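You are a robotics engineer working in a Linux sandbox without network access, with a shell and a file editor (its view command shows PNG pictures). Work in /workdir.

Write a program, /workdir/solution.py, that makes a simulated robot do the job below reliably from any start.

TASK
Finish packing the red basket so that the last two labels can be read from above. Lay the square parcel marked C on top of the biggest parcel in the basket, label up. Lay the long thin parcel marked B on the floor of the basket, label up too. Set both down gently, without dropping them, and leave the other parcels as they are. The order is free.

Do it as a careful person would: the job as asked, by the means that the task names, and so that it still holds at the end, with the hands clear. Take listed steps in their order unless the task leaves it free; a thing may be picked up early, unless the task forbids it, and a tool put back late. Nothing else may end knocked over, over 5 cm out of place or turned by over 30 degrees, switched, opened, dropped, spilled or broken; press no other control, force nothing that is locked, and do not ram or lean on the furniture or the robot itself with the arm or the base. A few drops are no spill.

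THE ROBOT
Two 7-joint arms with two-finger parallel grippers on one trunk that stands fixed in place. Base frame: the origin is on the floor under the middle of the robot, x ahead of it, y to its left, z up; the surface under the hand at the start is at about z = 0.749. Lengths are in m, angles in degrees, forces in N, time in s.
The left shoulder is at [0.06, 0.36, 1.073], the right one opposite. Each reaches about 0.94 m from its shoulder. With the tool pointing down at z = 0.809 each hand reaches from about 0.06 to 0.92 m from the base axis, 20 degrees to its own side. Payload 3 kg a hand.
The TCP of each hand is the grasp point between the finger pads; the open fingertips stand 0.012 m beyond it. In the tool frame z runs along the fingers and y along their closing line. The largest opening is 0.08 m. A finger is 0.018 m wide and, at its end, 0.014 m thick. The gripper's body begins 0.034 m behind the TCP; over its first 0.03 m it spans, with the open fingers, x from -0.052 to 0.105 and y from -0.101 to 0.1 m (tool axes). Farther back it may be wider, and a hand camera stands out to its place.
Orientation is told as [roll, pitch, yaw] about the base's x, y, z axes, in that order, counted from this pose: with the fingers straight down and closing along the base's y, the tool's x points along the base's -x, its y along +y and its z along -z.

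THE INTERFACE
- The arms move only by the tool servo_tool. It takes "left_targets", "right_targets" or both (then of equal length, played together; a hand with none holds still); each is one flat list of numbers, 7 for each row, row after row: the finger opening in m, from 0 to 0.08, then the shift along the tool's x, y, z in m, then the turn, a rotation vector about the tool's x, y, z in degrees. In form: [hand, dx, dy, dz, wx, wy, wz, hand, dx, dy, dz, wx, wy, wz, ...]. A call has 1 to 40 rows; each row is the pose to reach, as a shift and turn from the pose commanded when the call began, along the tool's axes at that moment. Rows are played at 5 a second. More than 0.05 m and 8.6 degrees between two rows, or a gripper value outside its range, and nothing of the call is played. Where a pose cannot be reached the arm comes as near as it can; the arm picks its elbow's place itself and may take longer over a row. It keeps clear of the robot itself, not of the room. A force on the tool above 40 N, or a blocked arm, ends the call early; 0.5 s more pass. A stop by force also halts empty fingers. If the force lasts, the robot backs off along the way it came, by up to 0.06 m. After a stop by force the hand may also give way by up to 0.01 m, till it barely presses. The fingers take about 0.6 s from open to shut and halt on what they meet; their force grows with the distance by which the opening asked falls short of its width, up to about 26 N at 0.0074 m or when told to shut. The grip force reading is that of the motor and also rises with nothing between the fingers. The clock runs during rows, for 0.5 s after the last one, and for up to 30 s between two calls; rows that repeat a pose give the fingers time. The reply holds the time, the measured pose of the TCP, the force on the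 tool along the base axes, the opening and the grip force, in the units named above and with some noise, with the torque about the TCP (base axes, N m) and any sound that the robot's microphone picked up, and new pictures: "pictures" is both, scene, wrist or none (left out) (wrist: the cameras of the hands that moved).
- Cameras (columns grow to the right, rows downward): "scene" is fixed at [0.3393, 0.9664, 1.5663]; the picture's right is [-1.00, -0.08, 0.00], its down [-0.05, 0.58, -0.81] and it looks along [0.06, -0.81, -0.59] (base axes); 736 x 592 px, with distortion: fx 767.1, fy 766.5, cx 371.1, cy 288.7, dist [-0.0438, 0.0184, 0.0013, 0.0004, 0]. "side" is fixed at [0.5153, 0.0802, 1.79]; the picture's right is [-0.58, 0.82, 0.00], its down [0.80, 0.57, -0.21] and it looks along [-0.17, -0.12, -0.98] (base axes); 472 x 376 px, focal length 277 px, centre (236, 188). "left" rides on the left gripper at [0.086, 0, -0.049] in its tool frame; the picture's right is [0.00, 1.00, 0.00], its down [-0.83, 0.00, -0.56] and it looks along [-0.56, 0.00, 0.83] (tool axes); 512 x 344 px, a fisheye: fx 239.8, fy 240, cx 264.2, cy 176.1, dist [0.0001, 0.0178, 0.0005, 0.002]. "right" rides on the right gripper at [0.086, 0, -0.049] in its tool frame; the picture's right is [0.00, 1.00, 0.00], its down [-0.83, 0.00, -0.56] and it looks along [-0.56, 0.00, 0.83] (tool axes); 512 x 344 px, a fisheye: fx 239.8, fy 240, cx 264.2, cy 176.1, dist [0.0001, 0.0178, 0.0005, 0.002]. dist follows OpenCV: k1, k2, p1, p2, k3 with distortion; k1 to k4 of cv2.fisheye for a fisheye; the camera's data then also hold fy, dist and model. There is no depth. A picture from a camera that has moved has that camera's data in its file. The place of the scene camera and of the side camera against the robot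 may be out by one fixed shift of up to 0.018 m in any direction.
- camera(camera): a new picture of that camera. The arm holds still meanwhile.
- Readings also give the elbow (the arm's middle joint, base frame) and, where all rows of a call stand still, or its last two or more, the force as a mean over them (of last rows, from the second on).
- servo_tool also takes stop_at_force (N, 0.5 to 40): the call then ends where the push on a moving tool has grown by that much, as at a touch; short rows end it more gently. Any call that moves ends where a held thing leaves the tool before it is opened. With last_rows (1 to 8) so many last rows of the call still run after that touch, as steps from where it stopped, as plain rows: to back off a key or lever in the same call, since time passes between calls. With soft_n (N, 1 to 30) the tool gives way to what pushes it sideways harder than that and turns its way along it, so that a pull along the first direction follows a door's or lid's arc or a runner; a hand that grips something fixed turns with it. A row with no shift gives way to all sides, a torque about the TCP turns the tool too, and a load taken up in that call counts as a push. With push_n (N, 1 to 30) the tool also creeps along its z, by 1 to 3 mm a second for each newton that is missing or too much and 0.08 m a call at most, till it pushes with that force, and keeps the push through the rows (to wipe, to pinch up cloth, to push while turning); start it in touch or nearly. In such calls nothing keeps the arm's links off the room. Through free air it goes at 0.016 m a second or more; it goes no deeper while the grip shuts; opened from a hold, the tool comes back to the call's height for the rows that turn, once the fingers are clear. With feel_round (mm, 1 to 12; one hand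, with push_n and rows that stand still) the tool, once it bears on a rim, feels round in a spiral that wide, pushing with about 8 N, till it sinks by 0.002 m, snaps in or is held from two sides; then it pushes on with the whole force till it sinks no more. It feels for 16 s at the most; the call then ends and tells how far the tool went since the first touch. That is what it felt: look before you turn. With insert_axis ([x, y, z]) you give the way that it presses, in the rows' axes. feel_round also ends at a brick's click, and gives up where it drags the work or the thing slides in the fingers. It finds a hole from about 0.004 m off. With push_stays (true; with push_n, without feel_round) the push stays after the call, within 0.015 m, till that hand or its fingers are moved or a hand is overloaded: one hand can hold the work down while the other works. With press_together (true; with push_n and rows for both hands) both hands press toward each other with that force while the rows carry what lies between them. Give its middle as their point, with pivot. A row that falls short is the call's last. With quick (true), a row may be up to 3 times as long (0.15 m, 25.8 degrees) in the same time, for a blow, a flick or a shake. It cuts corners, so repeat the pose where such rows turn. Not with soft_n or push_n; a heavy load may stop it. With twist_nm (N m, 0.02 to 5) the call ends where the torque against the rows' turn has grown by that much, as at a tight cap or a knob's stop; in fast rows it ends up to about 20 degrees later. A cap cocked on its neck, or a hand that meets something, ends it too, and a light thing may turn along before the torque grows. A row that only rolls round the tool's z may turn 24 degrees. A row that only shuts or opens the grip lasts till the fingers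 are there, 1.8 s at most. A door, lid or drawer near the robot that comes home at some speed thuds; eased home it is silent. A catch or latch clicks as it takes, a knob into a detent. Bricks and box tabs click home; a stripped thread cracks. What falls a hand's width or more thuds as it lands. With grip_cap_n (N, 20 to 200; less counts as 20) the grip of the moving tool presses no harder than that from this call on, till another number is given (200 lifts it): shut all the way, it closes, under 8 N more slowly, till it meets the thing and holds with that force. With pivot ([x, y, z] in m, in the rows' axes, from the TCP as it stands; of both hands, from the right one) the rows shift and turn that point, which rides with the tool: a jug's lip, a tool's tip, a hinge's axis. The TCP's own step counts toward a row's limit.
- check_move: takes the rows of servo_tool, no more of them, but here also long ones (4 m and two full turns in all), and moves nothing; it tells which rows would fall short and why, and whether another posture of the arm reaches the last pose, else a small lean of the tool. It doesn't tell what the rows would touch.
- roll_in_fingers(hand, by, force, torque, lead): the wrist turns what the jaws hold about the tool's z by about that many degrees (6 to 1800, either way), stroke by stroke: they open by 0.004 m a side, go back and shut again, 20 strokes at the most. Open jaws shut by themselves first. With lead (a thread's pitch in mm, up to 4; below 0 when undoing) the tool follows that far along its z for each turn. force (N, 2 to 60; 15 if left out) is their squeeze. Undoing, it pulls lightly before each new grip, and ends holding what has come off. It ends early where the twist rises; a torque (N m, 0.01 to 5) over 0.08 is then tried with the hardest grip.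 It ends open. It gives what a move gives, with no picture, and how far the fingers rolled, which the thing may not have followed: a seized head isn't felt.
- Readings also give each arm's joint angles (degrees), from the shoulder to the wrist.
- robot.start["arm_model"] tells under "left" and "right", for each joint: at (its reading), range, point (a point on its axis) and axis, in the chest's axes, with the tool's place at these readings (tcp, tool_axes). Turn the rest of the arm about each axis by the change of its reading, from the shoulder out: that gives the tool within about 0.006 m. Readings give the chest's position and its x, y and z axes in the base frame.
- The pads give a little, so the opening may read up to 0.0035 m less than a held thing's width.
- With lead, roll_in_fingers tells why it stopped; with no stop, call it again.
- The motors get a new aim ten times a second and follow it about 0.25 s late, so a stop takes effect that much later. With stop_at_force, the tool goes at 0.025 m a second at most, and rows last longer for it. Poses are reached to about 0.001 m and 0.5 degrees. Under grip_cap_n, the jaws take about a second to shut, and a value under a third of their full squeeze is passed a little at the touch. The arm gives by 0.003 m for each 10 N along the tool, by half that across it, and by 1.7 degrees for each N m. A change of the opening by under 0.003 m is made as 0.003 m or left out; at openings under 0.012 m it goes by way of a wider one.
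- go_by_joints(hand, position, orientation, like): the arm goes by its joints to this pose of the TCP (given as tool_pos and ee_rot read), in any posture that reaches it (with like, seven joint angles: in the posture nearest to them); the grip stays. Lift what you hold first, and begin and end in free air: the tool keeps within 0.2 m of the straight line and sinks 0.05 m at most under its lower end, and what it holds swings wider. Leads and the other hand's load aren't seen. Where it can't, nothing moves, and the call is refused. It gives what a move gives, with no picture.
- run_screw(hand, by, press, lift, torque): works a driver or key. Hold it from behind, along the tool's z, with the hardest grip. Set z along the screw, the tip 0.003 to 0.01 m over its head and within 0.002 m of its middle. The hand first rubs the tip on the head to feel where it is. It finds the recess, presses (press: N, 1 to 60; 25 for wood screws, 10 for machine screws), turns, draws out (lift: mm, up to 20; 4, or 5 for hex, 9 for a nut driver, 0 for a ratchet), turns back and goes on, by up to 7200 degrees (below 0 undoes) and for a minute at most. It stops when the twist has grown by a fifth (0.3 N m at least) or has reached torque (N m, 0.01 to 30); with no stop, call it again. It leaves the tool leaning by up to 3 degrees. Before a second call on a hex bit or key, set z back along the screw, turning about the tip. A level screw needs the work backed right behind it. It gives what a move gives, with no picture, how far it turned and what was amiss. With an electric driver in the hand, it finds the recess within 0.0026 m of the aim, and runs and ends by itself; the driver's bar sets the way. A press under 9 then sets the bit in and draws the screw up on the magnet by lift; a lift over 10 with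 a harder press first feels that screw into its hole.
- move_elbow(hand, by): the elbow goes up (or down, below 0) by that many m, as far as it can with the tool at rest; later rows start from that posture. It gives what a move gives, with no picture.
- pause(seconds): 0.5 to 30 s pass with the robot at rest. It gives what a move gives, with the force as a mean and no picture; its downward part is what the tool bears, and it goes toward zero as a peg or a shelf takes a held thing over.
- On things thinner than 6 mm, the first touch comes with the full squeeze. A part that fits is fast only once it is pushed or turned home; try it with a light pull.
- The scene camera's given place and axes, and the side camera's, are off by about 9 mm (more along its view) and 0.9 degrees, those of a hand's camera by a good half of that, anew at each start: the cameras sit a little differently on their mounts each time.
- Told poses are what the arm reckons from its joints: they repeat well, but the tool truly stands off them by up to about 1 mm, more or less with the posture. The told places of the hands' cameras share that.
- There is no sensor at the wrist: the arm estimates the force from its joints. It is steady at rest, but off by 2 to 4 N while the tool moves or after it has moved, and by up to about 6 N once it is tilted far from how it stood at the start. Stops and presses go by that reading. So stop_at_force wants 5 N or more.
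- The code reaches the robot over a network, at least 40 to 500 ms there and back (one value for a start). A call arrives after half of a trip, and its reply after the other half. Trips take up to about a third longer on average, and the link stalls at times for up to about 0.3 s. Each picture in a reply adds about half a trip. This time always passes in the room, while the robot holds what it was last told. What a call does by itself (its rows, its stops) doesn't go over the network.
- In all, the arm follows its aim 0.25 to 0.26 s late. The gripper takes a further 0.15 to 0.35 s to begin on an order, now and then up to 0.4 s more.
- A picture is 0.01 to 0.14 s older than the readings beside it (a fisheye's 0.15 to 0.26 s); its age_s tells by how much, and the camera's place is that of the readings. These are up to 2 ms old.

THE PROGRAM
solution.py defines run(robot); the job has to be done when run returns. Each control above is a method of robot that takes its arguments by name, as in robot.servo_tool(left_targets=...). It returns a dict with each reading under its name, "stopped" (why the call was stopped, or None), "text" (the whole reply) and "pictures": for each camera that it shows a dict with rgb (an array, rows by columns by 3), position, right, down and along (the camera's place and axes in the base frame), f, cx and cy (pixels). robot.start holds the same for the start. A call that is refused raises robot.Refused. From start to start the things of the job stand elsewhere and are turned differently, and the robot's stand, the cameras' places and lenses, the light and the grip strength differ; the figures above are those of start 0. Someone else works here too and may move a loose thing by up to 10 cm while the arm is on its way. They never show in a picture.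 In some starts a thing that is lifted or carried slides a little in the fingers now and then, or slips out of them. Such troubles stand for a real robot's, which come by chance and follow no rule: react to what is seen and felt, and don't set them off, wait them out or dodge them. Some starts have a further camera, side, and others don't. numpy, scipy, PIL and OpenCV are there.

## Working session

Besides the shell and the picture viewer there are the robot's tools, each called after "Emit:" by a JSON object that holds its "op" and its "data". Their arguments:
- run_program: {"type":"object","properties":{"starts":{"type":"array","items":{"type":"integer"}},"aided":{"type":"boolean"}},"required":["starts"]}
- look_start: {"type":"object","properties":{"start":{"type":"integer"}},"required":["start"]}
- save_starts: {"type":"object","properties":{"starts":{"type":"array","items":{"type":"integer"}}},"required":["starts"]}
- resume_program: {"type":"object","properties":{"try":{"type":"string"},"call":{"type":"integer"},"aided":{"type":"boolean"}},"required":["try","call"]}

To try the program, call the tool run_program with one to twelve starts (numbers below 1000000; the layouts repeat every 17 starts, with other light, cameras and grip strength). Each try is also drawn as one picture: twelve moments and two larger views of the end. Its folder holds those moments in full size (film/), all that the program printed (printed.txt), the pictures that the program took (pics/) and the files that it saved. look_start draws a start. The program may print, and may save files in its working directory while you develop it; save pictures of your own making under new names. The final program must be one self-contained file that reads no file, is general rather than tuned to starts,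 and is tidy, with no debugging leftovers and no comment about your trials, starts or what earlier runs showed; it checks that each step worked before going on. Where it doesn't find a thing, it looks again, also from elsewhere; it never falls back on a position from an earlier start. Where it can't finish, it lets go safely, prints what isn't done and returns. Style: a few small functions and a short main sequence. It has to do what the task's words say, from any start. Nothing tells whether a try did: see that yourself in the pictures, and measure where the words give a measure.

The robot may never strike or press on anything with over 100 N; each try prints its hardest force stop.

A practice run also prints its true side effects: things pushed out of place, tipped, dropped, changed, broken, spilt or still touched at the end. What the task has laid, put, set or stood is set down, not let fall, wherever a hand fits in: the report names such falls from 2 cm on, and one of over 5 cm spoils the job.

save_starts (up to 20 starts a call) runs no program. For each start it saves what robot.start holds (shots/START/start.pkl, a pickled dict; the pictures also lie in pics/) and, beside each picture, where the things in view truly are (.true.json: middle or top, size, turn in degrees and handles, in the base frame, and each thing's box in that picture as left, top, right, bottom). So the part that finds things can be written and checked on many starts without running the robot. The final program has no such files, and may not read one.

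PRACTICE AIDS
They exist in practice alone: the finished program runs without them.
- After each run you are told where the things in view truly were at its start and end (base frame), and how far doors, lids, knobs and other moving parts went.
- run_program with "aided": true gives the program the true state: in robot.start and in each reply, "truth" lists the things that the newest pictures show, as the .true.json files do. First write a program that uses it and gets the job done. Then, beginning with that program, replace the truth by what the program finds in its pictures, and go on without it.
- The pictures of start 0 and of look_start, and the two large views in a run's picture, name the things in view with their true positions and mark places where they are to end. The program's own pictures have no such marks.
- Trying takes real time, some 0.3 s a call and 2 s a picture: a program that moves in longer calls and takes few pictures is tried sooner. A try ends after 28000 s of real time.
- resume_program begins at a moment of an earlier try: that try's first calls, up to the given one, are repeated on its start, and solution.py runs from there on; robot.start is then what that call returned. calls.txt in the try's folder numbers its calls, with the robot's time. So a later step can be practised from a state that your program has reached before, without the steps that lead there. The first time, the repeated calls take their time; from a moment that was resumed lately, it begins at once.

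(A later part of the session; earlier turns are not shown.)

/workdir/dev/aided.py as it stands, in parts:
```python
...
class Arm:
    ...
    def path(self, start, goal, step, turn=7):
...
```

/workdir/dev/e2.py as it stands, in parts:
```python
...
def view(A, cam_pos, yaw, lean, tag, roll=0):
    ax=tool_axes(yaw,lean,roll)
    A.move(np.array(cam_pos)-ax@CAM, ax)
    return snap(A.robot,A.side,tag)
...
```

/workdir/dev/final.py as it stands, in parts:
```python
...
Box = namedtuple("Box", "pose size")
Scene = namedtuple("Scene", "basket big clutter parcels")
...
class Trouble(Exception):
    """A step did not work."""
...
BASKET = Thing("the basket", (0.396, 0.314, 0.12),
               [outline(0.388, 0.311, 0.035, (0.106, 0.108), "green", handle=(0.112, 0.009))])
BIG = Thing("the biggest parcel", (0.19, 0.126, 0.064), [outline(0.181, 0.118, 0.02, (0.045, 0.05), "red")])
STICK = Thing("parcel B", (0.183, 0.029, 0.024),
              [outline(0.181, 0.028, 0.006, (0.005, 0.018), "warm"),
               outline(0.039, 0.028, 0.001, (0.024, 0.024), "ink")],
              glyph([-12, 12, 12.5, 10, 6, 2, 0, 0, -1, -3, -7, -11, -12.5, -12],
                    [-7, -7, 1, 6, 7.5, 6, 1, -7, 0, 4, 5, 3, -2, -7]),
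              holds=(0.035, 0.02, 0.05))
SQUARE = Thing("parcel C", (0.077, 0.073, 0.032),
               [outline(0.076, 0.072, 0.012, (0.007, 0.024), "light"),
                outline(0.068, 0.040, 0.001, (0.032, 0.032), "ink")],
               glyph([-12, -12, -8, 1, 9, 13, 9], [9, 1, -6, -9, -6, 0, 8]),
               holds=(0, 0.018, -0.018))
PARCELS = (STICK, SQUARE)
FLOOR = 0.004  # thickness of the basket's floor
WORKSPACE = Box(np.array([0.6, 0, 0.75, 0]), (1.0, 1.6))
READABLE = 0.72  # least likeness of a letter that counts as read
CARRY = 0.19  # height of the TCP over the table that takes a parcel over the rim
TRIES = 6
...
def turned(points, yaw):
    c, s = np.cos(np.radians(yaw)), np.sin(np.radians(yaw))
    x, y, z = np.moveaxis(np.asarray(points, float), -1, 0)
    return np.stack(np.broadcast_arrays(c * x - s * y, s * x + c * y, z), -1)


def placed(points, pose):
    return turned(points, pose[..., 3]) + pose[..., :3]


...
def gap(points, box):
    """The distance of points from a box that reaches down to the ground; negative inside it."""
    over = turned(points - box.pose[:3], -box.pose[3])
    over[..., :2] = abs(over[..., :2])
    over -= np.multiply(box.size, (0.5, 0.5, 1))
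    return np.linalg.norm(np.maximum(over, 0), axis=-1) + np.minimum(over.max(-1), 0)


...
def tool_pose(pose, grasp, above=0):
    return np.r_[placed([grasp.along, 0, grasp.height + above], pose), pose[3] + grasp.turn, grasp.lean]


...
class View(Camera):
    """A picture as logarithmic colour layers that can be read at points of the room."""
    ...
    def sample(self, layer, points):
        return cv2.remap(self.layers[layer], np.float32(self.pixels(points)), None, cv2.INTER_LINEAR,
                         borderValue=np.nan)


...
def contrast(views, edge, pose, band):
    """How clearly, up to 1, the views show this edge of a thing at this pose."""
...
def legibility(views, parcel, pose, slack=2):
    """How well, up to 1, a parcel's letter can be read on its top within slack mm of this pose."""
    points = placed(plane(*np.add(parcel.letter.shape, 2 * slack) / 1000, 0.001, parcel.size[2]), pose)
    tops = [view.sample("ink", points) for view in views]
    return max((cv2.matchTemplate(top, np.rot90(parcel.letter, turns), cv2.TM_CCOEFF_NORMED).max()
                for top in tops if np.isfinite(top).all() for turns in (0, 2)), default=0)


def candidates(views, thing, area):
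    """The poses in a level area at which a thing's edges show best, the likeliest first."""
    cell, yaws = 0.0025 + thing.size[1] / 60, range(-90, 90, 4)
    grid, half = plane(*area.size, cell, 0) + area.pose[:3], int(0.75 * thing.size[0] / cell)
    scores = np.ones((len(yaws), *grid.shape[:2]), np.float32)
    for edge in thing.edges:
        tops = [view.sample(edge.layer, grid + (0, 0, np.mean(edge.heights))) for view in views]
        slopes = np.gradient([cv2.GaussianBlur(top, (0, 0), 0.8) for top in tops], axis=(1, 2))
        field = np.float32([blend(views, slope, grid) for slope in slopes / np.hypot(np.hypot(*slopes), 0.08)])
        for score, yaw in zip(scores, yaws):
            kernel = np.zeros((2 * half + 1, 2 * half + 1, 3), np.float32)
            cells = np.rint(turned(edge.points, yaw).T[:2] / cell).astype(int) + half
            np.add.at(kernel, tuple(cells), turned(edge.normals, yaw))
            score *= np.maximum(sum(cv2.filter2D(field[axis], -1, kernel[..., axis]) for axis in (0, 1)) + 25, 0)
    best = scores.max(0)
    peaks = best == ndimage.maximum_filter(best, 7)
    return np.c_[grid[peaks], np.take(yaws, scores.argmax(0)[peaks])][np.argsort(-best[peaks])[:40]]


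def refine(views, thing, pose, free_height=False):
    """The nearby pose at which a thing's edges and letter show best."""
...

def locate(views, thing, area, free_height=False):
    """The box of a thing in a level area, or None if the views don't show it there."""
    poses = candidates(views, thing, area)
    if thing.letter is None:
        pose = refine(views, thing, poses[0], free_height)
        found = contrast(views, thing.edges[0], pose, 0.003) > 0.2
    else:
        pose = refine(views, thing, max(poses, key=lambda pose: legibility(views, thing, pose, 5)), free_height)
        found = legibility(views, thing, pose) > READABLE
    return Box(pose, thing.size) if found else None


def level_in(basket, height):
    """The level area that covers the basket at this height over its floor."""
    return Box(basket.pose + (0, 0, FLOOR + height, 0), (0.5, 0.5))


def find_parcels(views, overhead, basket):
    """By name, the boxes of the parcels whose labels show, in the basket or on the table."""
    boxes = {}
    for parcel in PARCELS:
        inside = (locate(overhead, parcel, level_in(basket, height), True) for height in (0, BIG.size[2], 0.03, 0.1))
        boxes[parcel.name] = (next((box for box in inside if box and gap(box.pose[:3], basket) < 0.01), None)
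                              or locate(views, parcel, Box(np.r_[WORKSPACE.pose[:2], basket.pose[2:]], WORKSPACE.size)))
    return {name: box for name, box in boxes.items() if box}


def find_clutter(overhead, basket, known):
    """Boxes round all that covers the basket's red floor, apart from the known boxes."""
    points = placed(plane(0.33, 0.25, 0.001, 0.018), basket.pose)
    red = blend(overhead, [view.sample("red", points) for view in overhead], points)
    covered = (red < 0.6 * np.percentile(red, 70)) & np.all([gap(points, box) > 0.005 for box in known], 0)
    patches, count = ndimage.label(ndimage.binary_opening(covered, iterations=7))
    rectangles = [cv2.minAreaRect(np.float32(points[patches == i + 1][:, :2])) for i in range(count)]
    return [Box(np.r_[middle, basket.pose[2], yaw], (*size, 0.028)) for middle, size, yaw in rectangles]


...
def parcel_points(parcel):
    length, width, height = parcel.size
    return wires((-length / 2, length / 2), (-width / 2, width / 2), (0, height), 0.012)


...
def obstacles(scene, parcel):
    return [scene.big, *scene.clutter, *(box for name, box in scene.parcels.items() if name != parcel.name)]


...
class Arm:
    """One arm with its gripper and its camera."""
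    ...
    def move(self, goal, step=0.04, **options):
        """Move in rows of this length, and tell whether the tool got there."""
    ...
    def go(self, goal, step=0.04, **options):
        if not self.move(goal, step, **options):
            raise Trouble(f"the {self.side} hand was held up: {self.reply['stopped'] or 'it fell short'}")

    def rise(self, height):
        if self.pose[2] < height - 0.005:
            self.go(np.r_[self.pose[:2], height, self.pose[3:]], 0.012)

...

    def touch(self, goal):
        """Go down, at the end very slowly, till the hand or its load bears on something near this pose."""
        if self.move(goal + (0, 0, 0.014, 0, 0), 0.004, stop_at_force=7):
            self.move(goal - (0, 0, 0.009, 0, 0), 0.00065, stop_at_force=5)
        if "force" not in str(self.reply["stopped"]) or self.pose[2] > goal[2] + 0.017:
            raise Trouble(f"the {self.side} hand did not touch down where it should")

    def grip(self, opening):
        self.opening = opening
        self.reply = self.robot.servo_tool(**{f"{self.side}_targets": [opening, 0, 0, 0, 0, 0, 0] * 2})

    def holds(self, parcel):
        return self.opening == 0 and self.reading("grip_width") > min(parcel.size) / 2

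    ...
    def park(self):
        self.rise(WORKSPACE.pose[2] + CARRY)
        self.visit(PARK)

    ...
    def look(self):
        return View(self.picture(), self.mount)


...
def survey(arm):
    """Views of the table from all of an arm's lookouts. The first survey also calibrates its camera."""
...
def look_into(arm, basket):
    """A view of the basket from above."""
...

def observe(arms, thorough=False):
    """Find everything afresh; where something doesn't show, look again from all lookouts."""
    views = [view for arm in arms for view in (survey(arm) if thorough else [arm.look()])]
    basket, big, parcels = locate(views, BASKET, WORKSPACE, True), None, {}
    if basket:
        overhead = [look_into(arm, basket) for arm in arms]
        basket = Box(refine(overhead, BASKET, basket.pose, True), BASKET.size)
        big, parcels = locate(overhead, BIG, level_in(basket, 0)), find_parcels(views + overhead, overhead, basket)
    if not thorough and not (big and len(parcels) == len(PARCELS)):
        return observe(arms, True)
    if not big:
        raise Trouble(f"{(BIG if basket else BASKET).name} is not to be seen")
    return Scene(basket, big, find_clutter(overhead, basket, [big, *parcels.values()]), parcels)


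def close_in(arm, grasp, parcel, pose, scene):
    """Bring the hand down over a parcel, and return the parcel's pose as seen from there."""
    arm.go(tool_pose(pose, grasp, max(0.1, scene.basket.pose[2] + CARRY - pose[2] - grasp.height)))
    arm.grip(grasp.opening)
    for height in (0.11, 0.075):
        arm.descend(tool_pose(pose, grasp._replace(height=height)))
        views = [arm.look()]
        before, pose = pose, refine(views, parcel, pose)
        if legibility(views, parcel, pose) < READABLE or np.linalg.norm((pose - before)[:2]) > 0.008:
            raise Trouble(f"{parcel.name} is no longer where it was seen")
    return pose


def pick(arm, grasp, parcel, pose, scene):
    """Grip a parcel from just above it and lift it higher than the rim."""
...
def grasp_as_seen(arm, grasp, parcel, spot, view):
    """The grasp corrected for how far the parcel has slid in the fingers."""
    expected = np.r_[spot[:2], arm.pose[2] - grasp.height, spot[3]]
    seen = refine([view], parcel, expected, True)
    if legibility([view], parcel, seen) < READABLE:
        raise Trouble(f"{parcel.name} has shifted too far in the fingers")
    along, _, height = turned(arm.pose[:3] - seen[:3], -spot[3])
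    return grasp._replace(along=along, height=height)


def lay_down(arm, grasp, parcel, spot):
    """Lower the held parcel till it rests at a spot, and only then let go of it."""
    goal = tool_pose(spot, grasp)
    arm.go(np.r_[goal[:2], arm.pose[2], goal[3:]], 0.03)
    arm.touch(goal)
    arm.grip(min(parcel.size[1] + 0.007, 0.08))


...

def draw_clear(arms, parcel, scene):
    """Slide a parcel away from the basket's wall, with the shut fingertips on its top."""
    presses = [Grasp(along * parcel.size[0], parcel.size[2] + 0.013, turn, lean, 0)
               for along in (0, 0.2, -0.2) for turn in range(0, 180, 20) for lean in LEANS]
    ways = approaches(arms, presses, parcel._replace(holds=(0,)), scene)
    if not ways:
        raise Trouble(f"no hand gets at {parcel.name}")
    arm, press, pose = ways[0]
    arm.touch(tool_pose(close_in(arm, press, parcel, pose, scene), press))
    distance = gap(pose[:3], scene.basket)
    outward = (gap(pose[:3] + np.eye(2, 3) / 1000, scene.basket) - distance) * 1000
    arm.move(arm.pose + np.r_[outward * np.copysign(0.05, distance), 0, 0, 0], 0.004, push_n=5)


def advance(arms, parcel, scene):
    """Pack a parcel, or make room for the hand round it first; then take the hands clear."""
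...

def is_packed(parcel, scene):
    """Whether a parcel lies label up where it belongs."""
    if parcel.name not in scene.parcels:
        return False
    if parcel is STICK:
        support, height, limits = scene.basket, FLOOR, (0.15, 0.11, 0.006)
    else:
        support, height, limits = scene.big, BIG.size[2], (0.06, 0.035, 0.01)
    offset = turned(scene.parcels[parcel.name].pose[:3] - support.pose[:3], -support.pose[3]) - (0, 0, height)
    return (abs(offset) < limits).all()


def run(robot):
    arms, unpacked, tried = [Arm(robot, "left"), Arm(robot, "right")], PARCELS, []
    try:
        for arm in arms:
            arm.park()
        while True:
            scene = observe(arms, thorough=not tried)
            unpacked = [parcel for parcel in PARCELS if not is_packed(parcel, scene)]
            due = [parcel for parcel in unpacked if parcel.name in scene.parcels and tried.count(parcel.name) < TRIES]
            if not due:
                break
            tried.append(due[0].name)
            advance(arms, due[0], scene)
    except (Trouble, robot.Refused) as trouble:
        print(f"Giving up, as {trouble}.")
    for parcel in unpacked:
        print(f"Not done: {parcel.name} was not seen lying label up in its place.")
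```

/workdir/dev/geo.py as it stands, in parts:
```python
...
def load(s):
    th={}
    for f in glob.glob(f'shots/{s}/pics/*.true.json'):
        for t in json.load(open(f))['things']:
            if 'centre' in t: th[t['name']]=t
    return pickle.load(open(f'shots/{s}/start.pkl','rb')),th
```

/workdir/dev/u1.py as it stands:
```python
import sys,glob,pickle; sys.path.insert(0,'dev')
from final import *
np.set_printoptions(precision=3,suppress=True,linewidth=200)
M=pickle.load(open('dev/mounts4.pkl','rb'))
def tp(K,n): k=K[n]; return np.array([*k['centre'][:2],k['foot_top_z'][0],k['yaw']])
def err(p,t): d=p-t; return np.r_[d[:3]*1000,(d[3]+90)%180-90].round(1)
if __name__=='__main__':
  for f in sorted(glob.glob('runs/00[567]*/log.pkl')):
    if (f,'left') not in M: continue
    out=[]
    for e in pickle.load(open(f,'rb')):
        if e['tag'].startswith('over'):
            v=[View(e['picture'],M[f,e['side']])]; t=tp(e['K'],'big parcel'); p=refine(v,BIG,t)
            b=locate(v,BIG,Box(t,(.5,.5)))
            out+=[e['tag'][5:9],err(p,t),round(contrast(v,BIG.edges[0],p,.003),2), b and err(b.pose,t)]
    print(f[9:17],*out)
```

View /tmp/m.png

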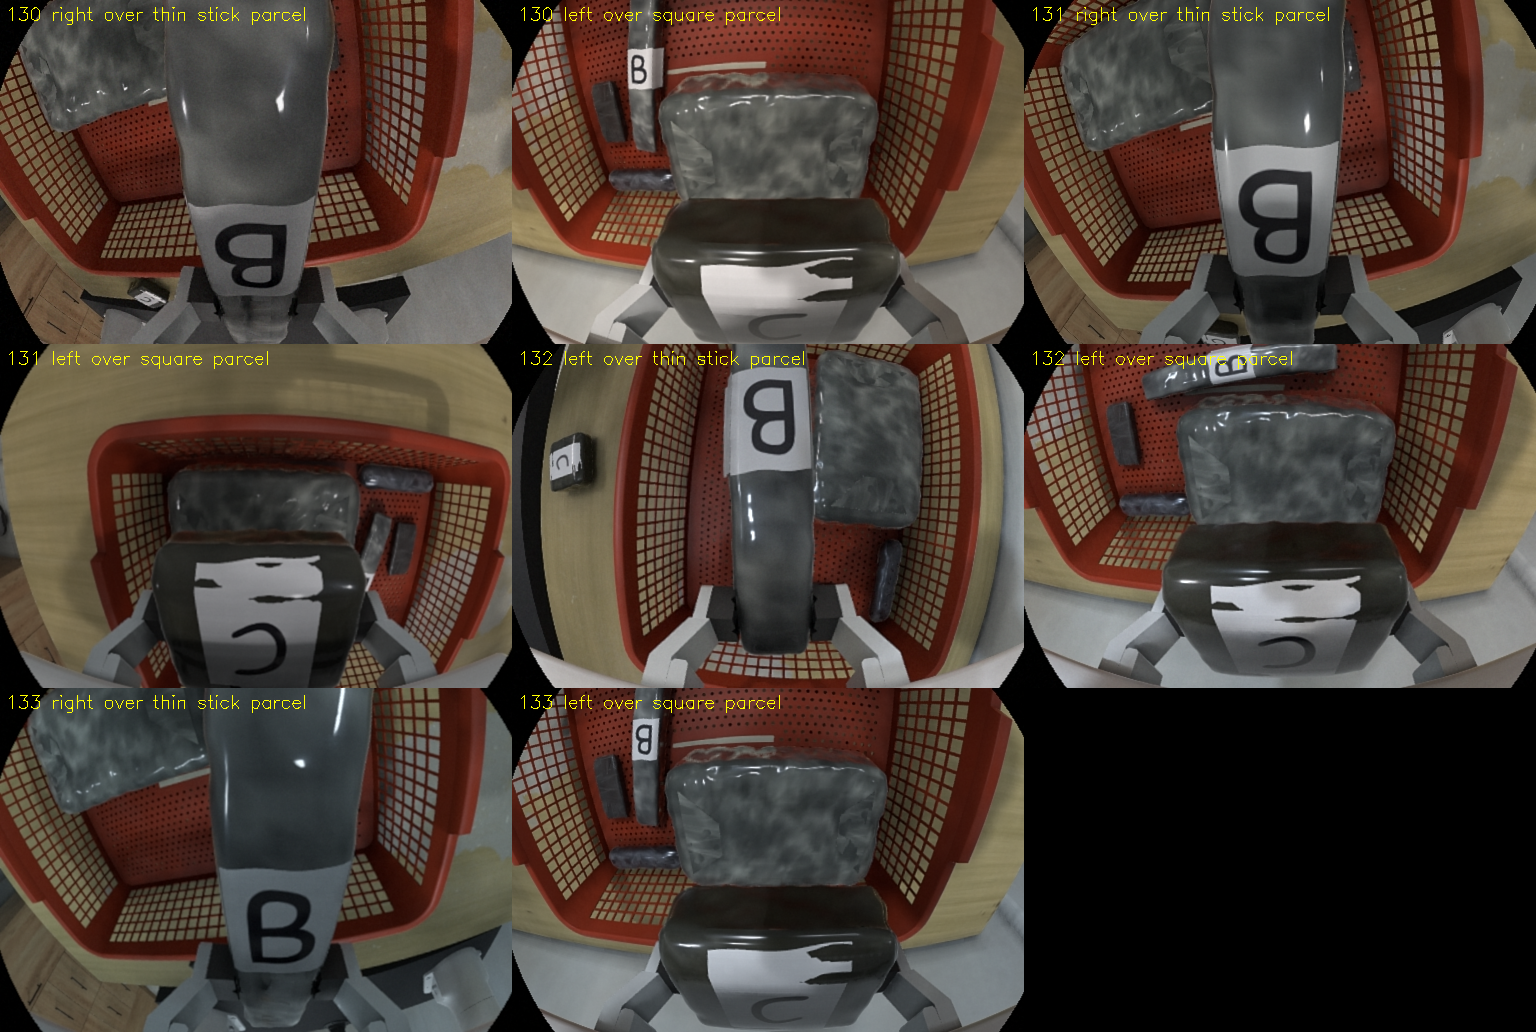

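```bash
cd /workdir && cp dev/final.py dev/final_v1.py && python - <<'E'
s=open('dev/final.py').read()
def rep(a,b):
    global s
    assert s.count(a)==1,(s.count(a),a)
    s=s.replace(a,b)
def between(a,b,new):
    global s
    i=s.index(a); j=s.index(b,i) if b else len(s)
    s=s[:i]+new+s[j:]
rep("READABLE = 0.72  # least likeness of a letter that counts as read\n","")
rep("""    tops = [view.sample("ink", points) for view in views]
    return max((cv2.matchTemplate(top, np.rot90(parcel.letter, turns), cv2.TM_CCOEFF_NORMED).max()
                for top in tops if np.isfinite(top).all() for turns in (0, 2)), default=0)
""","""    tops = [view.sample("ink", points) for view in views]
    dulled = [np.maximum(top, np.median(top)) for top in tops if np.isfinite(top).all()]
    return max((cv2.matchTemplate(top, np.rot90(parcel.letter, turns), cv2.TM_CCOEFF_NORMED).max()
                for top in dulled for turns in (0, 2)), default=0)


def shows(views, thing, pose):
    \"\"\"Whether the views show a thing at this pose. A lettered parcel is told by its label.\"\"\"
    edge = contrast(views, thing.edges[-1], pose, 0.003)
    return edge > 0.2 if thing.letter is None else edge + legibility(views, thing, pose) > 1.2
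""")
between("def locate(","def level_in",'''def locate(views, thing, area, free_height=False):
    """The box of a thing in a level area, or None if the views don't show it there."""
    poses = candidates(views, thing, area)
    best = poses[0] if thing.letter is None else max(poses, key=lambda pose: legibility(views, thing, pose, 5))
    pose = refine(views, thing, best, free_height)
    return Box(pose, thing.size) if shows(views, thing, pose) else None


''')
between("def find_parcels(","def find_clutter",'''def find_parcel(views, overhead, parcel, basket):
    """The box of a parcel whose label shows in the basket or on the table, or None."""
    for height in (0, BIG.size[2], 0.022, 0.043, 0.09):
        box = locate(overhead, parcel, level_in(basket, height))
        if box and gap(box.pose[:3], basket) < 0.01:
            if abs(refine(overhead, parcel, box.pose, True)[2] - box.pose[2]) < 0.015:
                return box
    return locate(views + overhead, parcel, Box(np.r_[WORKSPACE.pose[:2], basket.pose[2:]], WORKSPACE.size))


''')
between("    def touch(","    def grip(",'''    def touch(self, goal):
        """Go down, at the end very slowly, and tell whether the hand or its load met something near this pose."""
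        if self.move(goal + (0, 0, 0.014, 0, 0), 0.004, stop_at_force=7):
            self.move(goal - (0, 0, 0.009, 0, 0), 0.00065, stop_at_force=5)
        return "force" in str(self.reply["stopped"]) and self.pose[2] < goal[2] + 0.017

''')
between("def observe(","def close_in",'''def observe(arms, basket=None):
    """Find everything afresh, starting over the basket if it is known; else, or failing that, from all lookouts."""
    thorough, big, parcels = basket is None, None, {}
    views = [view for arm in arms for view in (survey(arm) if thorough else [arm.look()])]
    if basket := basket or locate(views, BASKET, WORKSPACE, True):
        overhead = [look_into(arm, basket) for arm in arms]
        basket = locate(overhead, BASKET, WORKSPACE, True)
    if basket:
        big = locate(overhead, BIG, level_in(basket, 0))
        parcels = {parcel.name: box for parcel in PARCELS if (box := find_parcel(views, overhead, parcel, basket))}
    if not thorough and not (big and len(parcels) == len(PARCELS)):
        return observe(arms)
    if not big:
        raise Trouble(f"{(BIG if basket else BASKET).name} is not to be seen")
    return Scene(basket, big, find_clutter(overhead, basket, [big, *parcels.values()]), parcels)


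''')
rep("if legibility(views, parcel, pose) < READABLE or np.linalg.norm","if not shows(views, parcel, pose) or np.linalg.norm")
rep("if legibility([view], parcel, seen) < READABLE:","if not shows([view], parcel, seen):")
between("def lay_down(","def draw_clear",'''def deliver(arms, arm, grasp, parcel, spot, scene):
    """Carry the held parcel over its spot, see that all is still as planned, and lower it till it rests."""
    arm.go(tool_pose(spot, grasp, arm.pose[2] - spot[2] - grasp.height), 0.03)
    views = {each: each.look() for each in arms}
    basket = locate(list(views.values()), BASKET, Box(scene.basket.pose, (0.7, 0.7)))
    if basket and np.linalg.norm((basket.pose - scene.basket.pose)[:2]) > 0.025:
        raise Trouble("the basket has moved")
    if parcel is STICK:
        grasp = grasp_as_seen(arm, grasp, parcel, spot, views[arm])
        arm.go(tool_pose(spot, grasp, arm.pose[2] - spot[2] - grasp.height))
    if not (arm.holds(parcel) and arm.touch(tool_pose(spot, grasp))):
        raise Trouble(f"{parcel.name} did not come to rest in its place")


def transfer(arms, parcel, scene, plan):
    """Take a parcel to its spot and let go of it; if that goes wrong while it is held, lay it back."""
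    arm, grasp, pose, spot = plan
    pose = close_in(arm, grasp, parcel, pose, scene)
    try:
        pick(arm, grasp, parcel, pose, scene)
        deliver(arms, arm, grasp, parcel, spot, scene)
    except Trouble:
        if arm.holds(parcel) and np.linalg.norm((arm.pose - tool_pose(pose, grasp))[:3]) > 0.004:
            arm.rise(scene.basket.pose[2] + CARRY)
            arm.move(tool_pose(pose, grasp, arm.pose[2] - pose[2] - grasp.height), 0.03)
            arm.touch(tool_pose(pose, grasp))
        raise
    finally:
        arm.grip(arm.opening or min(parcel.size[1] + 0.007, 0.08))


''')
rep("""    arm.touch(tool_pose(close_in(arm, press, parcel, pose, scene), press))
""","""    if not arm.touch(tool_pose(close_in(arm, press, parcel, pose, scene), press)):
        raise Trouble(f"the fingers did not land on {parcel.name}")
""")
between("def is_packed(",None,'''def is_packed(parcel, scene):
    """Whether a parcel lies label up where it belongs: B free on the floor, C well within the big parcel's top."""
    if parcel.name not in scene.parcels:
        return False
    pose = scene.parcels[parcel.name].pose
    if parcel is STICK:
        support, height, limits, others = scene.basket, FLOOR, (0.15, 0.11, 0.002), obstacles(scene, parcel)
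    else:
        support, height, limits, others = scene.big, BIG.size[2], (0.055, 0.03, 0.002), []
    offset = turned(pose[:3] - support.pose[:3], -support.pose[3]) - (0, 0, height)
    points = placed(parcel_points(parcel), pose)
    return (abs(offset) < limits).all() and all(gap(points, box).min() > -0.003 for box in others)


def run(robot):
    arms, unpacked, tried, scene = [Arm(robot, "left"), Arm(robot, "right")], PARCELS, [], None
    try:
        for arm in arms:
            arm.park()
        while True:
            scene = observe(arms, scene and scene.basket)
            unpacked = [parcel for parcel in PARCELS if not is_packed(parcel, scene)]
            due = [parcel for parcel in unpacked if parcel.name in scene.parcels and tried.count(parcel.name) < TRIES]
            if not due:
                break
            tried.append(due[0].name)
            advance(arms, due[0], scene)
    except (Trouble, robot.Refused) as trouble:
        print(f"Giving up, as {trouble}.")
    for parcel in unpacked:
        print(f"Not done: {parcel.name} was not seen lying label up in its place.")
''')
open('dev/final.py','w').write(s)
E
cat > dev/u2.py <<'E'
import sys; sys.path.insert(0,'dev')
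from u1 import *
import final
def sc(v,th,p): return np.array([contrast(v,th.edges[0],p,.003),contrast(v,th.edges[-1],p,.003),legibility(v,th,p) if th.letter is not None else 0]).round(2)
for f in sys.argv[1:]:
    L=pickle.load(open(f'runs/{f}/log.pkl','rb'))
    mt={e['side']:e['mount'] for e in L if e['mount'] is not None}
    ov=[i for i,e in enumerate(L) if abs(e['pose'][4]-25)<2 and abs(abs(e['pose'][3])-170)<3 and e['side']=='left']
    for i in (ov[0],ov[-1]):
        v=[View(e['picture'],mt[e['side']]) for e in L[i:i+2]]
        b=locate(v,BASKET,WORKSPACE,True); print(f,i,b.pose,sc(v,BASKET,b.pose))
        for th in PARCELS:
            for h in (0,.064,.022,.043,.09):
                poses=candidates(v,th,level_in(b,h)); k=int(np.argmax([legibility(v,th,p,5) for p in poses])); p=refine(v,th,poses[k])
                ok=shows(v,th,p)
                print('   ',th.name,h,k,p,sc(v,th,p),'FOUND %.1f'%((refine(v,th,p,True)-p)[2]*1000) if ok else '')
E
python dev/u2.py 009_start0 009_start3 009_start13 009_start16
```

```text
009_start0 16 [ 0.683  0.093  0.748 84.744] [0.75 0.75 0.  ]
    parcel B 0 25 [ 0.771  0.065  0.752 -5.075] [0.23 0.18 0.4 ] 
    parcel B 0.064 3 [ 0.686 -0.075  0.816 -0.208] [0.33 0.64 0.53] 
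    parcel B 0.022 38 [  0.7     0.269   0.774 -94.779] [0.14 0.4  0.49] 
    parcel B 0.043 32 [ 0.623 -0.084  0.795 -5.708] [0.47 0.53 0.46] 
    parcel B 0.09 27 [  0.857   0.133   0.842 -90.224] [0.3  0.12 0.4 ] 
    parcel C 0 1 [ 0.782  0.086  0.752 85.066] [0.27 0.31 0.43] 
    parcel C 0.064 12 [  0.773   0.182   0.816 -86.2  ] [0.21 0.28 0.5 ] 
    parcel C 0.022 14 [  0.734   0.201   0.774 -13.483] [0.34 0.09 0.5 ] 
    parcel C 0.043 17 [  0.777   0.191   0.795 -90.465] [0.19 0.14 0.53] 
    parcel C 0.09 18 [  0.713   0.144   0.842 -92.493] [0.11 0.36 0.58] 
009_start0 64 [ 0.683  0.092  0.749 84.678] [0.75 0.75 0.  ]
    parcel B 0 0 [  0.659   0.03    0.753 -16.291] [0.92 0.86 0.93] FOUND 1.2
    parcel B 0.064 19 [ 0.604 -0.068  0.817 -6.015] [0.43 0.49 0.55] 
    parcel B 0.022 0 [  0.66    0.035   0.775 -15.451] [0.82 0.88 0.8 ] FOUND -17.6
    parcel B 0.043 0 [  0.662   0.04    0.796 -18.869] [0.56 0.62 0.59] FOUND -45.0
    parcel B 0.09 7 [ 0.621 -0.053  0.843 -9.654] [0.31 0.39 0.47] 
    parcel C 0 29 [ 0.786  0.138  0.753 -2.603] [0.16 0.19 0.38] 
    parcel C 0.064 4 [ 0.787 -0.001  0.817 -4.711] [0.11 0.09 0.39] 
    parcel C 0.022 3 [ 0.776  0.092  0.775 86.339] [0.19 0.21 0.57] 
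    parcel C 0.043 39 [ 0.794  0.048  0.796 -5.439] [0.25 0.19 0.46] 
    parcel C 0.09 7 [ 0.76   0.099  0.843 81.737] [0.14 0.31 0.52] 
009_start3 16 [  0.649   0.081   0.74  -92.171] [0.74 0.74 0.  ]
    parcel B 0 29 [  0.512   0.232   0.744 -35.156] [0.24 0.5  0.44] 
    parcel B 0.064 10 [ 0.677  0.24   0.808 84.944] [0.33 0.61 0.45] 
    parcel B 0.022 39 [  0.495   0.022   0.766 -92.176] [0.53 0.35 0.45] 
    parcel B 0.043 37 [  0.509   0.122   0.787 -92.307] [0.43 0.42 0.43] 
    parcel B 0.09 38 [  0.818   0.072   0.834 -86.819] [0.32 0.04 0.5 ] 
    parcel C 0 28 [ 0.751  0.145  0.744 86.921] [0.16 0.2  0.42] 
    parcel C 0.064 21 [  0.733   0.175   0.808 -83.09 ] [0.17 0.27 0.48] 
    parcel C 0.022 13 [ 0.692  0.199  0.766 -2.641] [0.16 0.39 0.46] 
    parcel C 0.043 35 [ 0.533  0.238  0.787 51.19 ] [0.19 0.16 0.34] 
    parcel C 0.09 19 [ 0.678  0.133  0.834 87.869] [0.12 0.32 0.57] 
009_start3 80 [  0.649   0.081   0.74  -92.107] [0.75 0.75 0.  ]
    parcel B 0 0 [  0.634   0.015   0.744 -12.862] [0.92 0.89 0.92] FOUND 4.5
    parcel B 0.064 9 [ 0.673 -0.088  0.808 -2.34 ] [0.62 0.59 0.53] 
    parcel B 0.022 0 [  0.636   0.018   0.766 -13.433] [0.88 0.83 0.81] FOUND -24.9
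    parcel B 0.043 0 [  0.637   0.02    0.787 -13.87 ] [0.64 0.56 0.62] 
    parcel B 0.09 5 [  0.53    0.05    0.834 -92.171] [0.36 0.39 0.41] 
    parcel C 0 22 [  0.554   0.058   0.744 -93.297] [0.15 0.36 0.42] 
    parcel C 0.064 35 [  0.531  -0.061   0.808 -52.807] [0.13 0.16 0.4 ] 
    parcel C 0.022 15 [ 0.675  0.071  0.766 -4.336] [0.12 0.35 0.37] 
    parcel C 0.043 36 [ 0.762  0.036  0.787 -0.297] [0.27 0.16 0.42] 
    parcel C 0.09 10 [ 0.726  0.091  0.834 86.731] [0.21 0.33 0.47] 
009_start13 16 [ 0.657  0.046  0.754 83.516] [0.75 0.75 0.  ]
    parcel B 0 12 [ 0.745  0.015  0.758 -3.643] [0.33 0.27 0.38] 
    parcel B 0.064 2 [ 0.644 -0.12   0.822 -6.466] [0.61 0.73 0.51] FOUND 2.2
    parcel B 0.022 15 [  0.539   0.199   0.78  -39.128] [0.21 0.46 0.44] 
    parcel B 0.043 36 [ 0.668 -0.125  0.801 -6.281] [0.6  0.5  0.52] 
    parcel B 0.09 29 [ 0.828  0.099  0.848 83.586] [0.41 0.29 0.21] 
    parcel C 0 0 [ 0.757  0.036  0.758 83.811] [0.35 0.34 0.41] 
    parcel C 0.064 18 [  0.748   0.134   0.822 -87.482] [0.21 0.28 0.48] 
    parcel C 0.022 0 [ 0.751  0.04   0.78  91.36 ] [0.37 0.38 0.42] 
    parcel C 0.043 19 [  0.754   0.142   0.801 -91.957] [0.19 0.17 0.51] 
    parcel C 0.09 18 [ 0.689  0.097  0.848 84.225] [0.1  0.38 0.61] 
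009_start13 194 [ 0.657  0.046  0.753 83.524] [0.75 0.75 0.  ]
    parcel B 0 30 [ 0.705 -0.161  0.757 -6.05 ] [0.48 0.33 0.27] 
    parcel B 0.064 9 [ 0.667 -0.123  0.821 -6.319] [0.66 0.67 0.54] FOUND 3.8
    parcel B 0.022 31 [ 0.684  0.121  0.779 81.025] [0.41 0.23 0.38] 
    parcel B 0.043 33 [ 0.644 -0.122  0.8   -6.332] [0.57 0.47 0.52] 
    parcel B 0.09 15 [  0.593  -0.098   0.847 -10.492] [0.28 0.4  0.46] 
    parcel C 0 1 [ 0.759  0.031  0.757 73.572] [0.31 0.32 0.34] 
    parcel C 0.064 26 [ 0.745  0.065  0.821 82.477] [0.24 0.26 0.45] 
    parcel C 0.022 9 [0.598 0.226 0.779 9.706] [0.12 0.29 0.45] 
    parcel C 0.043 0 [ 0.598  0.224  0.8   -3.056] [0.08 0.44 0.41] 
    parcel C 0.09 39 [ 0.424 -0.151  0.847 45.957] [0.04 0.23 0.34] 
009_start16 16 [  0.65    0.148   0.751 -88.086] [0.72 0.72 0.  ]
    parcel B 0 26 [  0.492   0.043   0.755 -88.088] [0.55 0.46 0.44] 
    parcel B 0.064 2 [ 0.663 -0.019  0.819  1.964] [0.54 0.68 0.51] 
    parcel B 0.022 35 [  0.498   0.172   0.777 -88.394] [0.54 0.38 0.41] 
    parcel B 0.043 22 [ 0.613 -0.034  0.798  1.415] [0.47 0.53 0.46] 
    parcel B 0.09 15 [ 0.632  0.299  0.845 -2.018] [0.34 0.47 0.4 ] 
    parcel C 0 24 [ 0.688  0.275  0.755 -4.448] [0.25 0.23 0.45] 
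    parcel C 0.064 21 [  0.728   0.248   0.819 -78.51 ] [0.16 0.23 0.47] 
    parcel C 0.022 12 [  0.51    0.057   0.777 -79.944] [0.1  0.35 0.39] 
    parcel C 0.043 11 [ 0.441  0.269  0.798 65.736] [0.27 0.51 0.71] FOUND -36.0
    parcel C 0.09 19 [  0.675   0.201   0.845 -88.427] [0.13 0.31 0.57] 
009_start16 166 [  0.65    0.148   0.751 -88.152] [0.73 0.73 0.  ]
    parcel B 0 0 [ 0.635  0.083  0.755 -8.564] [0.91 0.86 0.93] FOUND 2.7
    parcel B 0.064 13 [ 0.663 -0.019  0.819  7.593] [0.35 0.61 0.49] 
    parcel B 0.022 0 [ 0.636  0.086  0.777 -8.851] [0.9  0.86 0.8 ] FOUND -13.6
    parcel B 0.043 0 [ 0.637  0.088  0.798 -9.198] [0.67 0.57 0.63] FOUND -39.2
    parcel B 0.09 18 [0.663 0.302 0.845 1.709] [0.58 0.36 0.29] 
    parcel C 0 29 [ 0.749  0.172  0.755 92.012] [0.25 0.17 0.47] 
    parcel C 0.064 11 [  0.535   0.088   0.819 -88.699] [0.07 0.57 0.39] 
    parcel C 0.022 29 [ 0.744  0.168  0.777 95.122] [0.21 0.27 0.45] 
    parcel C 0.043 19 [  0.527   0.041   0.798 -79.13 ] [0.11 0.34 0.39] 
    parcel C 0.09 25 [  0.589   0.09    0.845 -88.555] [0.21 0.24 0.27] 
```

```bash
cd /workdir && cat > dev/u3.py <<'E'
import sys; sys.path.insert(0,'dev')
from u1 import *
def sc(v,th,p,b=.003): return np.array([contrast(v,th.edges[0],p,b),contrast(v,th.edges[-1],p,b),legibility(v,th,p) if th.letter is not None else 0]).round(2)
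def load(f):
    L=pickle.load(open(f'runs/{f}/log.pkl','rb'))
    mt={e['side']:e['mount'] for e in L if e['mount'] is not None}
    return L,(lambda *idx:[View(L[i]['picture'],mt[L[i]['side']]) for i in idx])
if __name__=='__main__':
    L,V=load('009_start0'); v=V(64,65); p=np.array([0.749,0.141,0.8167,-5.6]); print(sc(v,SQUARE,p)); p=refine(v,SQUARE,p,True); print(p,sc(v,SQUARE,p),sc(v,SQUARE,p,.006))
    L,V=load('009_start16'); v=V(166,167); p=np.array([0.711,0.204,0.8185,2]); print(sc(v,SQUARE,p)); p=refine(v,SQUARE,p,True); print(p,sc(v,SQUARE,p),sc(v,SQUARE,p,.006))
    L,V=load('009_start13')
    for i in (18,19):
        v=V(i); p=refine(v,STICK,np.array([0.5235, -0.1939, 0.7535, -15.7389])); print(p,sc(v,STICK,p))
E
python dev/u3.py
```

```text
[-0.3   0.92  0.95]
[ 0.748  0.14   0.822 -4.449] [-0.26  0.91  0.93] [-0.46  0.94  0.93]
[-0.31  0.81  0.83]
[0.707 0.203 0.825 2.274] [-0.13  0.93  0.92] [-0.38  0.94  0.92]
[  0.523  -0.193   0.753 -16.308] [0.45 0.91 0.86]
[  0.523  -0.193   0.753 -16.844] [0.42 0.83 0.72]
```

```bash
cd /workdir && sed -i 's/for axis in (0, 1)) + 25, 0)/for axis in (0, 1)), 30)/; s/else edge + legibility(views, thing, pose) > 1.2/else edge + 2 * legibility(views, thing, pose) > 2/' dev/final.py && python dev/u2.py 009_start0 009_start3 009_start13 009_start16 | grep -v "\] $" ; cat > dev/u4.py <<'E'
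import sys; sys.path.insert(0,'dev')
from u3 import *
rng=np.random.default_rng(0)
R={}
for f in sorted(glob.glob('runs/00[567]*/log.pkl')):
    if (f,'left') not in M: continue
    for e in pickle.load(open(f,'rb')):
        tag=e['tag'].split(' ',1)
        if tag[0] in('hover','close','over') and len(tag)>1:
            th=STICK if 'thin' in tag[1] else SQUARE
            if tag[0]=='over' and th is SQUARE: continue
            v=[View(e['picture'],M[f,e['side']])]; t=tp(e['K'],tag[1]); p=refine(v,th,t+np.r_[rng.normal(0,.001,2),0,0],tag[0]=='over'); s=sc(v,th,p)
            R.setdefault(e['tag'],[]).append((round(s[1]+2*s[2],2),f[14:17],s,err(p,t)))
for k,r in R.items():
    r.sort(key=lambda x:x[0]); print(k,len(r)); [print('   ',*x) for x in r[:6]]
E
python dev/u4.py
```

```text
009_start0 16 [ 0.683  0.093  0.748 84.744] [0.75 0.75 0.  ]
009_start0 64 [ 0.683  0.092  0.749 84.678] [0.75 0.75 0.  ]
    parcel B 0 0 [  0.659   0.03    0.753 -16.291] [0.92 0.86 0.93] FOUND 1.2
    parcel B 0.022 0 [  0.66    0.035   0.775 -15.451] [0.82 0.88 0.8 ] FOUND -17.6
    parcel C 0.064 7 [ 0.749  0.141  0.817 -4.504] [-0.27  0.92  0.94] FOUND 4.8
    parcel C 0.022 26 [ 0.755  0.155  0.775 11.258] [-0.27  0.33  0.87] FOUND 47.2
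    parcel C 0.043 9 [0.751 0.148 0.796 1.346] [-0.33  0.59  0.93] FOUND 25.8
    parcel C 0.09 1 [  0.744   0.138   0.843 -13.415] [0.   0.63 0.84] FOUND -21.2
009_start3 16 [  0.649   0.081   0.74  -92.171] [0.74 0.74 0.  ]
009_start3 80 [  0.649   0.081   0.74  -92.107] [0.75 0.75 0.  ]
    parcel B 0 0 [  0.634   0.015   0.744 -12.862] [0.92 0.89 0.92] FOUND 4.5
    parcel B 0.022 0 [  0.636   0.018   0.766 -13.433] [0.88 0.83 0.81] FOUND -24.9
    parcel C 0.064 7 [ 0.71   0.132  0.808 -0.698] [-0.26  0.93  0.94] FOUND 0.8
    parcel C 0.022 25 [ 0.717  0.145  0.766 15.327] [-0.26  0.35  0.88] FOUND 42.5
    parcel C 0.043 15 [0.713 0.135 0.787 4.646] [-0.35  0.66  0.93] FOUND 21.6
    parcel C 0.09 0 [0.706 0.129 0.834 0.382] [-0.14  0.7   0.8 ] FOUND -25.3
009_start13 16 [ 0.657  0.046  0.754 83.516] [0.75 0.75 0.  ]
009_start13 194 [ 0.657  0.046  0.753 83.524] [0.75 0.75 0.  ]
    parcel C 0.064 12 [ 0.724  0.092  0.821 -6.321] [-0.31  0.9   0.94] FOUND -0.4
    parcel C 0.022 23 [ 0.729  0.096  0.779 15.003] [-0.19  0.26  0.88] FOUND 43.5
    parcel C 0.043 19 [ 0.726  0.094  0.8   -2.961] [-0.31  0.69  0.93] FOUND 21.4
    parcel C 0.09 3 [ 0.719  0.085  0.847 -6.703] [0.07 0.66 0.77] FOUND -6.3
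009_start16 16 [  0.65    0.148   0.751 -88.086] [0.72 0.72 0.  ]
009_start16 166 [  0.65    0.148   0.751 -88.152] [0.73 0.73 0.  ]
    parcel B 0 0 [ 0.635  0.083  0.755 -8.564] [0.91 0.86 0.93] FOUND 2.7
    parcel B 0.022 0 [ 0.636  0.086  0.777 -8.851] [0.9  0.86 0.8 ] FOUND -13.6
    parcel C 0.064 10 [0.708 0.204 0.819 1.713] [-0.23  0.93  0.93] FOUND 5.9
    parcel C 0.043 20 [0.712 0.21  0.798 6.946] [-0.38  0.59  0.93] FOUND 27.0
    parcel C 0.09 5 [0.703 0.197 0.845 1.681] [0.03 0.72 0.81] FOUND -20.6
hover thin stick parcel 21
    2.51 103 [0.53 0.89 0.81] [-0.6 -0.5  0.  -0.7]
    2.6 137 [0.5  0.9  0.85] [-0.9  0.1  0.  -0.3]
    2.7 132 [0.57 0.84 0.93] [-1.1  0.8  0.   0.5]
    2.71 129 [0.8  0.89 0.91] [-0.6 -0.5  0.  -0.2]
    2.72 105 [0.56 0.88 0.92] [ 0.8  0.6  0.  -0. ]
    2.73 113 [0.82 0.89 0.92] [-0.1 -0.7  0.   0.2]
close thin stick parcel 21
    0.44 130 [0.49 0.44 0.  ] [4.4 1.7 0.  1.2]
    0.63 104 [0.54 0.63 0.  ] [ 0.8 -0.4  0.   1.4]
    2.6 105 [0.5  0.94 0.83] [ 0.7  1.1  0.  -0.2]
    2.66 107 [0.71 0.9  0.88] [ 0.4  0.9  0.  -0.4]
    2.69 103 [0.52 0.93 0.88] [-0.8 -0.9  0.  -0.4]
    2.69 137 [0.52 0.95 0.87] [-0.8  0.   0.  -0.4]
over thin stick parcel 19
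    0.73 105 [0.4  0.73 0.  ] [0.5 0.8 0.9 0.2]
    2.57 130 [0.37 0.83 0.87] [-2.8 -0.6 -1.   0.2]
    2.61 131 [0.43 0.91 0.85] [-1.2 -0.  -1.1 -0.3]
    2.62 133 [0.35 0.88 0.87] [-1.2  0.4 -0.1 -1.1]
    2.62 136 [0.35 0.86 0.88] [ 0.5 -1.4 -1.3  0.9]
    2.65 107 [0.42 0.83 0.91] [-1.8  0.7 -0.1 -0.4]
hover square parcel 21
    2.49 133 [0.75 0.91 0.79] [ 0.9 -0.7  0.  -0.5]
    2.68 132 [0.77 0.84 0.92] [ 0.9  0.3  0.  -0.3]
    2.68 136 [0.79 0.84 0.92] [ 2.2 -0.3  0.   0.4]
    2.71 107 [0.72 0.85 0.93] [ 0.5  0.7  0.  -0.1]
    2.73 134 [0.72 0.93 0.9 ] [-1.3 -0.6  0.   0.7]
    2.74 104 [0.66 0.88 0.93] [ 0.2 -0.7  0.  -0.1]
close square parcel 21
    0.48 125 [ 0.39  0.48 -0.  ] [-6.8 11.4  0.   0.8]
    2.41 107 [0.85 0.69 0.86] [ 1.  -0.2  0.   0.5]
    2.44 136 [0.83 0.72 0.86] [1.9 0.4 0.  0. ]
    2.51 137 [0.74 0.73 0.89] [1.4 0.9 0.  0.2]
    2.55 104 [0.78 0.73 0.91] [ 0.9 -1.3  0.  -0.9]
    2.57 105 [0.77 0.83 0.87] [-0.   0.1  0.   1.1]
```

```bash
cd /workdir && python - <<'E'
s=open('dev/final.py').read()
a="            score *= np.maximum(sum(cv2.filter2D(field[axis], -1, kernel[..., axis]) for axis in (0, 1)), 30)\n"
assert a in s
s=s.replace(a,"""            votes = sum(cv2.filter2D(field[axis], -1, kernel[..., axis]) for axis in (0, 1))
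            score *= np.hypot(np.maximum(votes, 0), 50)
""")
open('dev/final.py','w').write(s)
E
python dev/u2.py 009_start0 009_start13 009_start16 | grep "0.064.*FOUND\|B 0 .*FOUND"; cat dev/final.py dev/hooks.py > solution.py; python -c "import solution"
```

```text
    parcel B 0 0 [  0.659   0.03    0.753 -16.291] [0.92 0.86 0.93] FOUND 1.2
    parcel C 0.064 1 [ 0.749  0.141  0.817 -4.504] [-0.27  0.92  0.94] FOUND 4.8
    parcel C 0.064 6 [ 0.724  0.092  0.821 -6.321] [-0.31  0.9   0.94] FOUND -0.4
    parcel B 0 0 [ 0.635  0.083  0.755 -8.564] [0.91 0.86 0.93] FOUND 2.7
    parcel C 0.064 4 [0.708 0.204 0.819 1.713] [-0.23  0.93  0.93] FOUND 5.9
```

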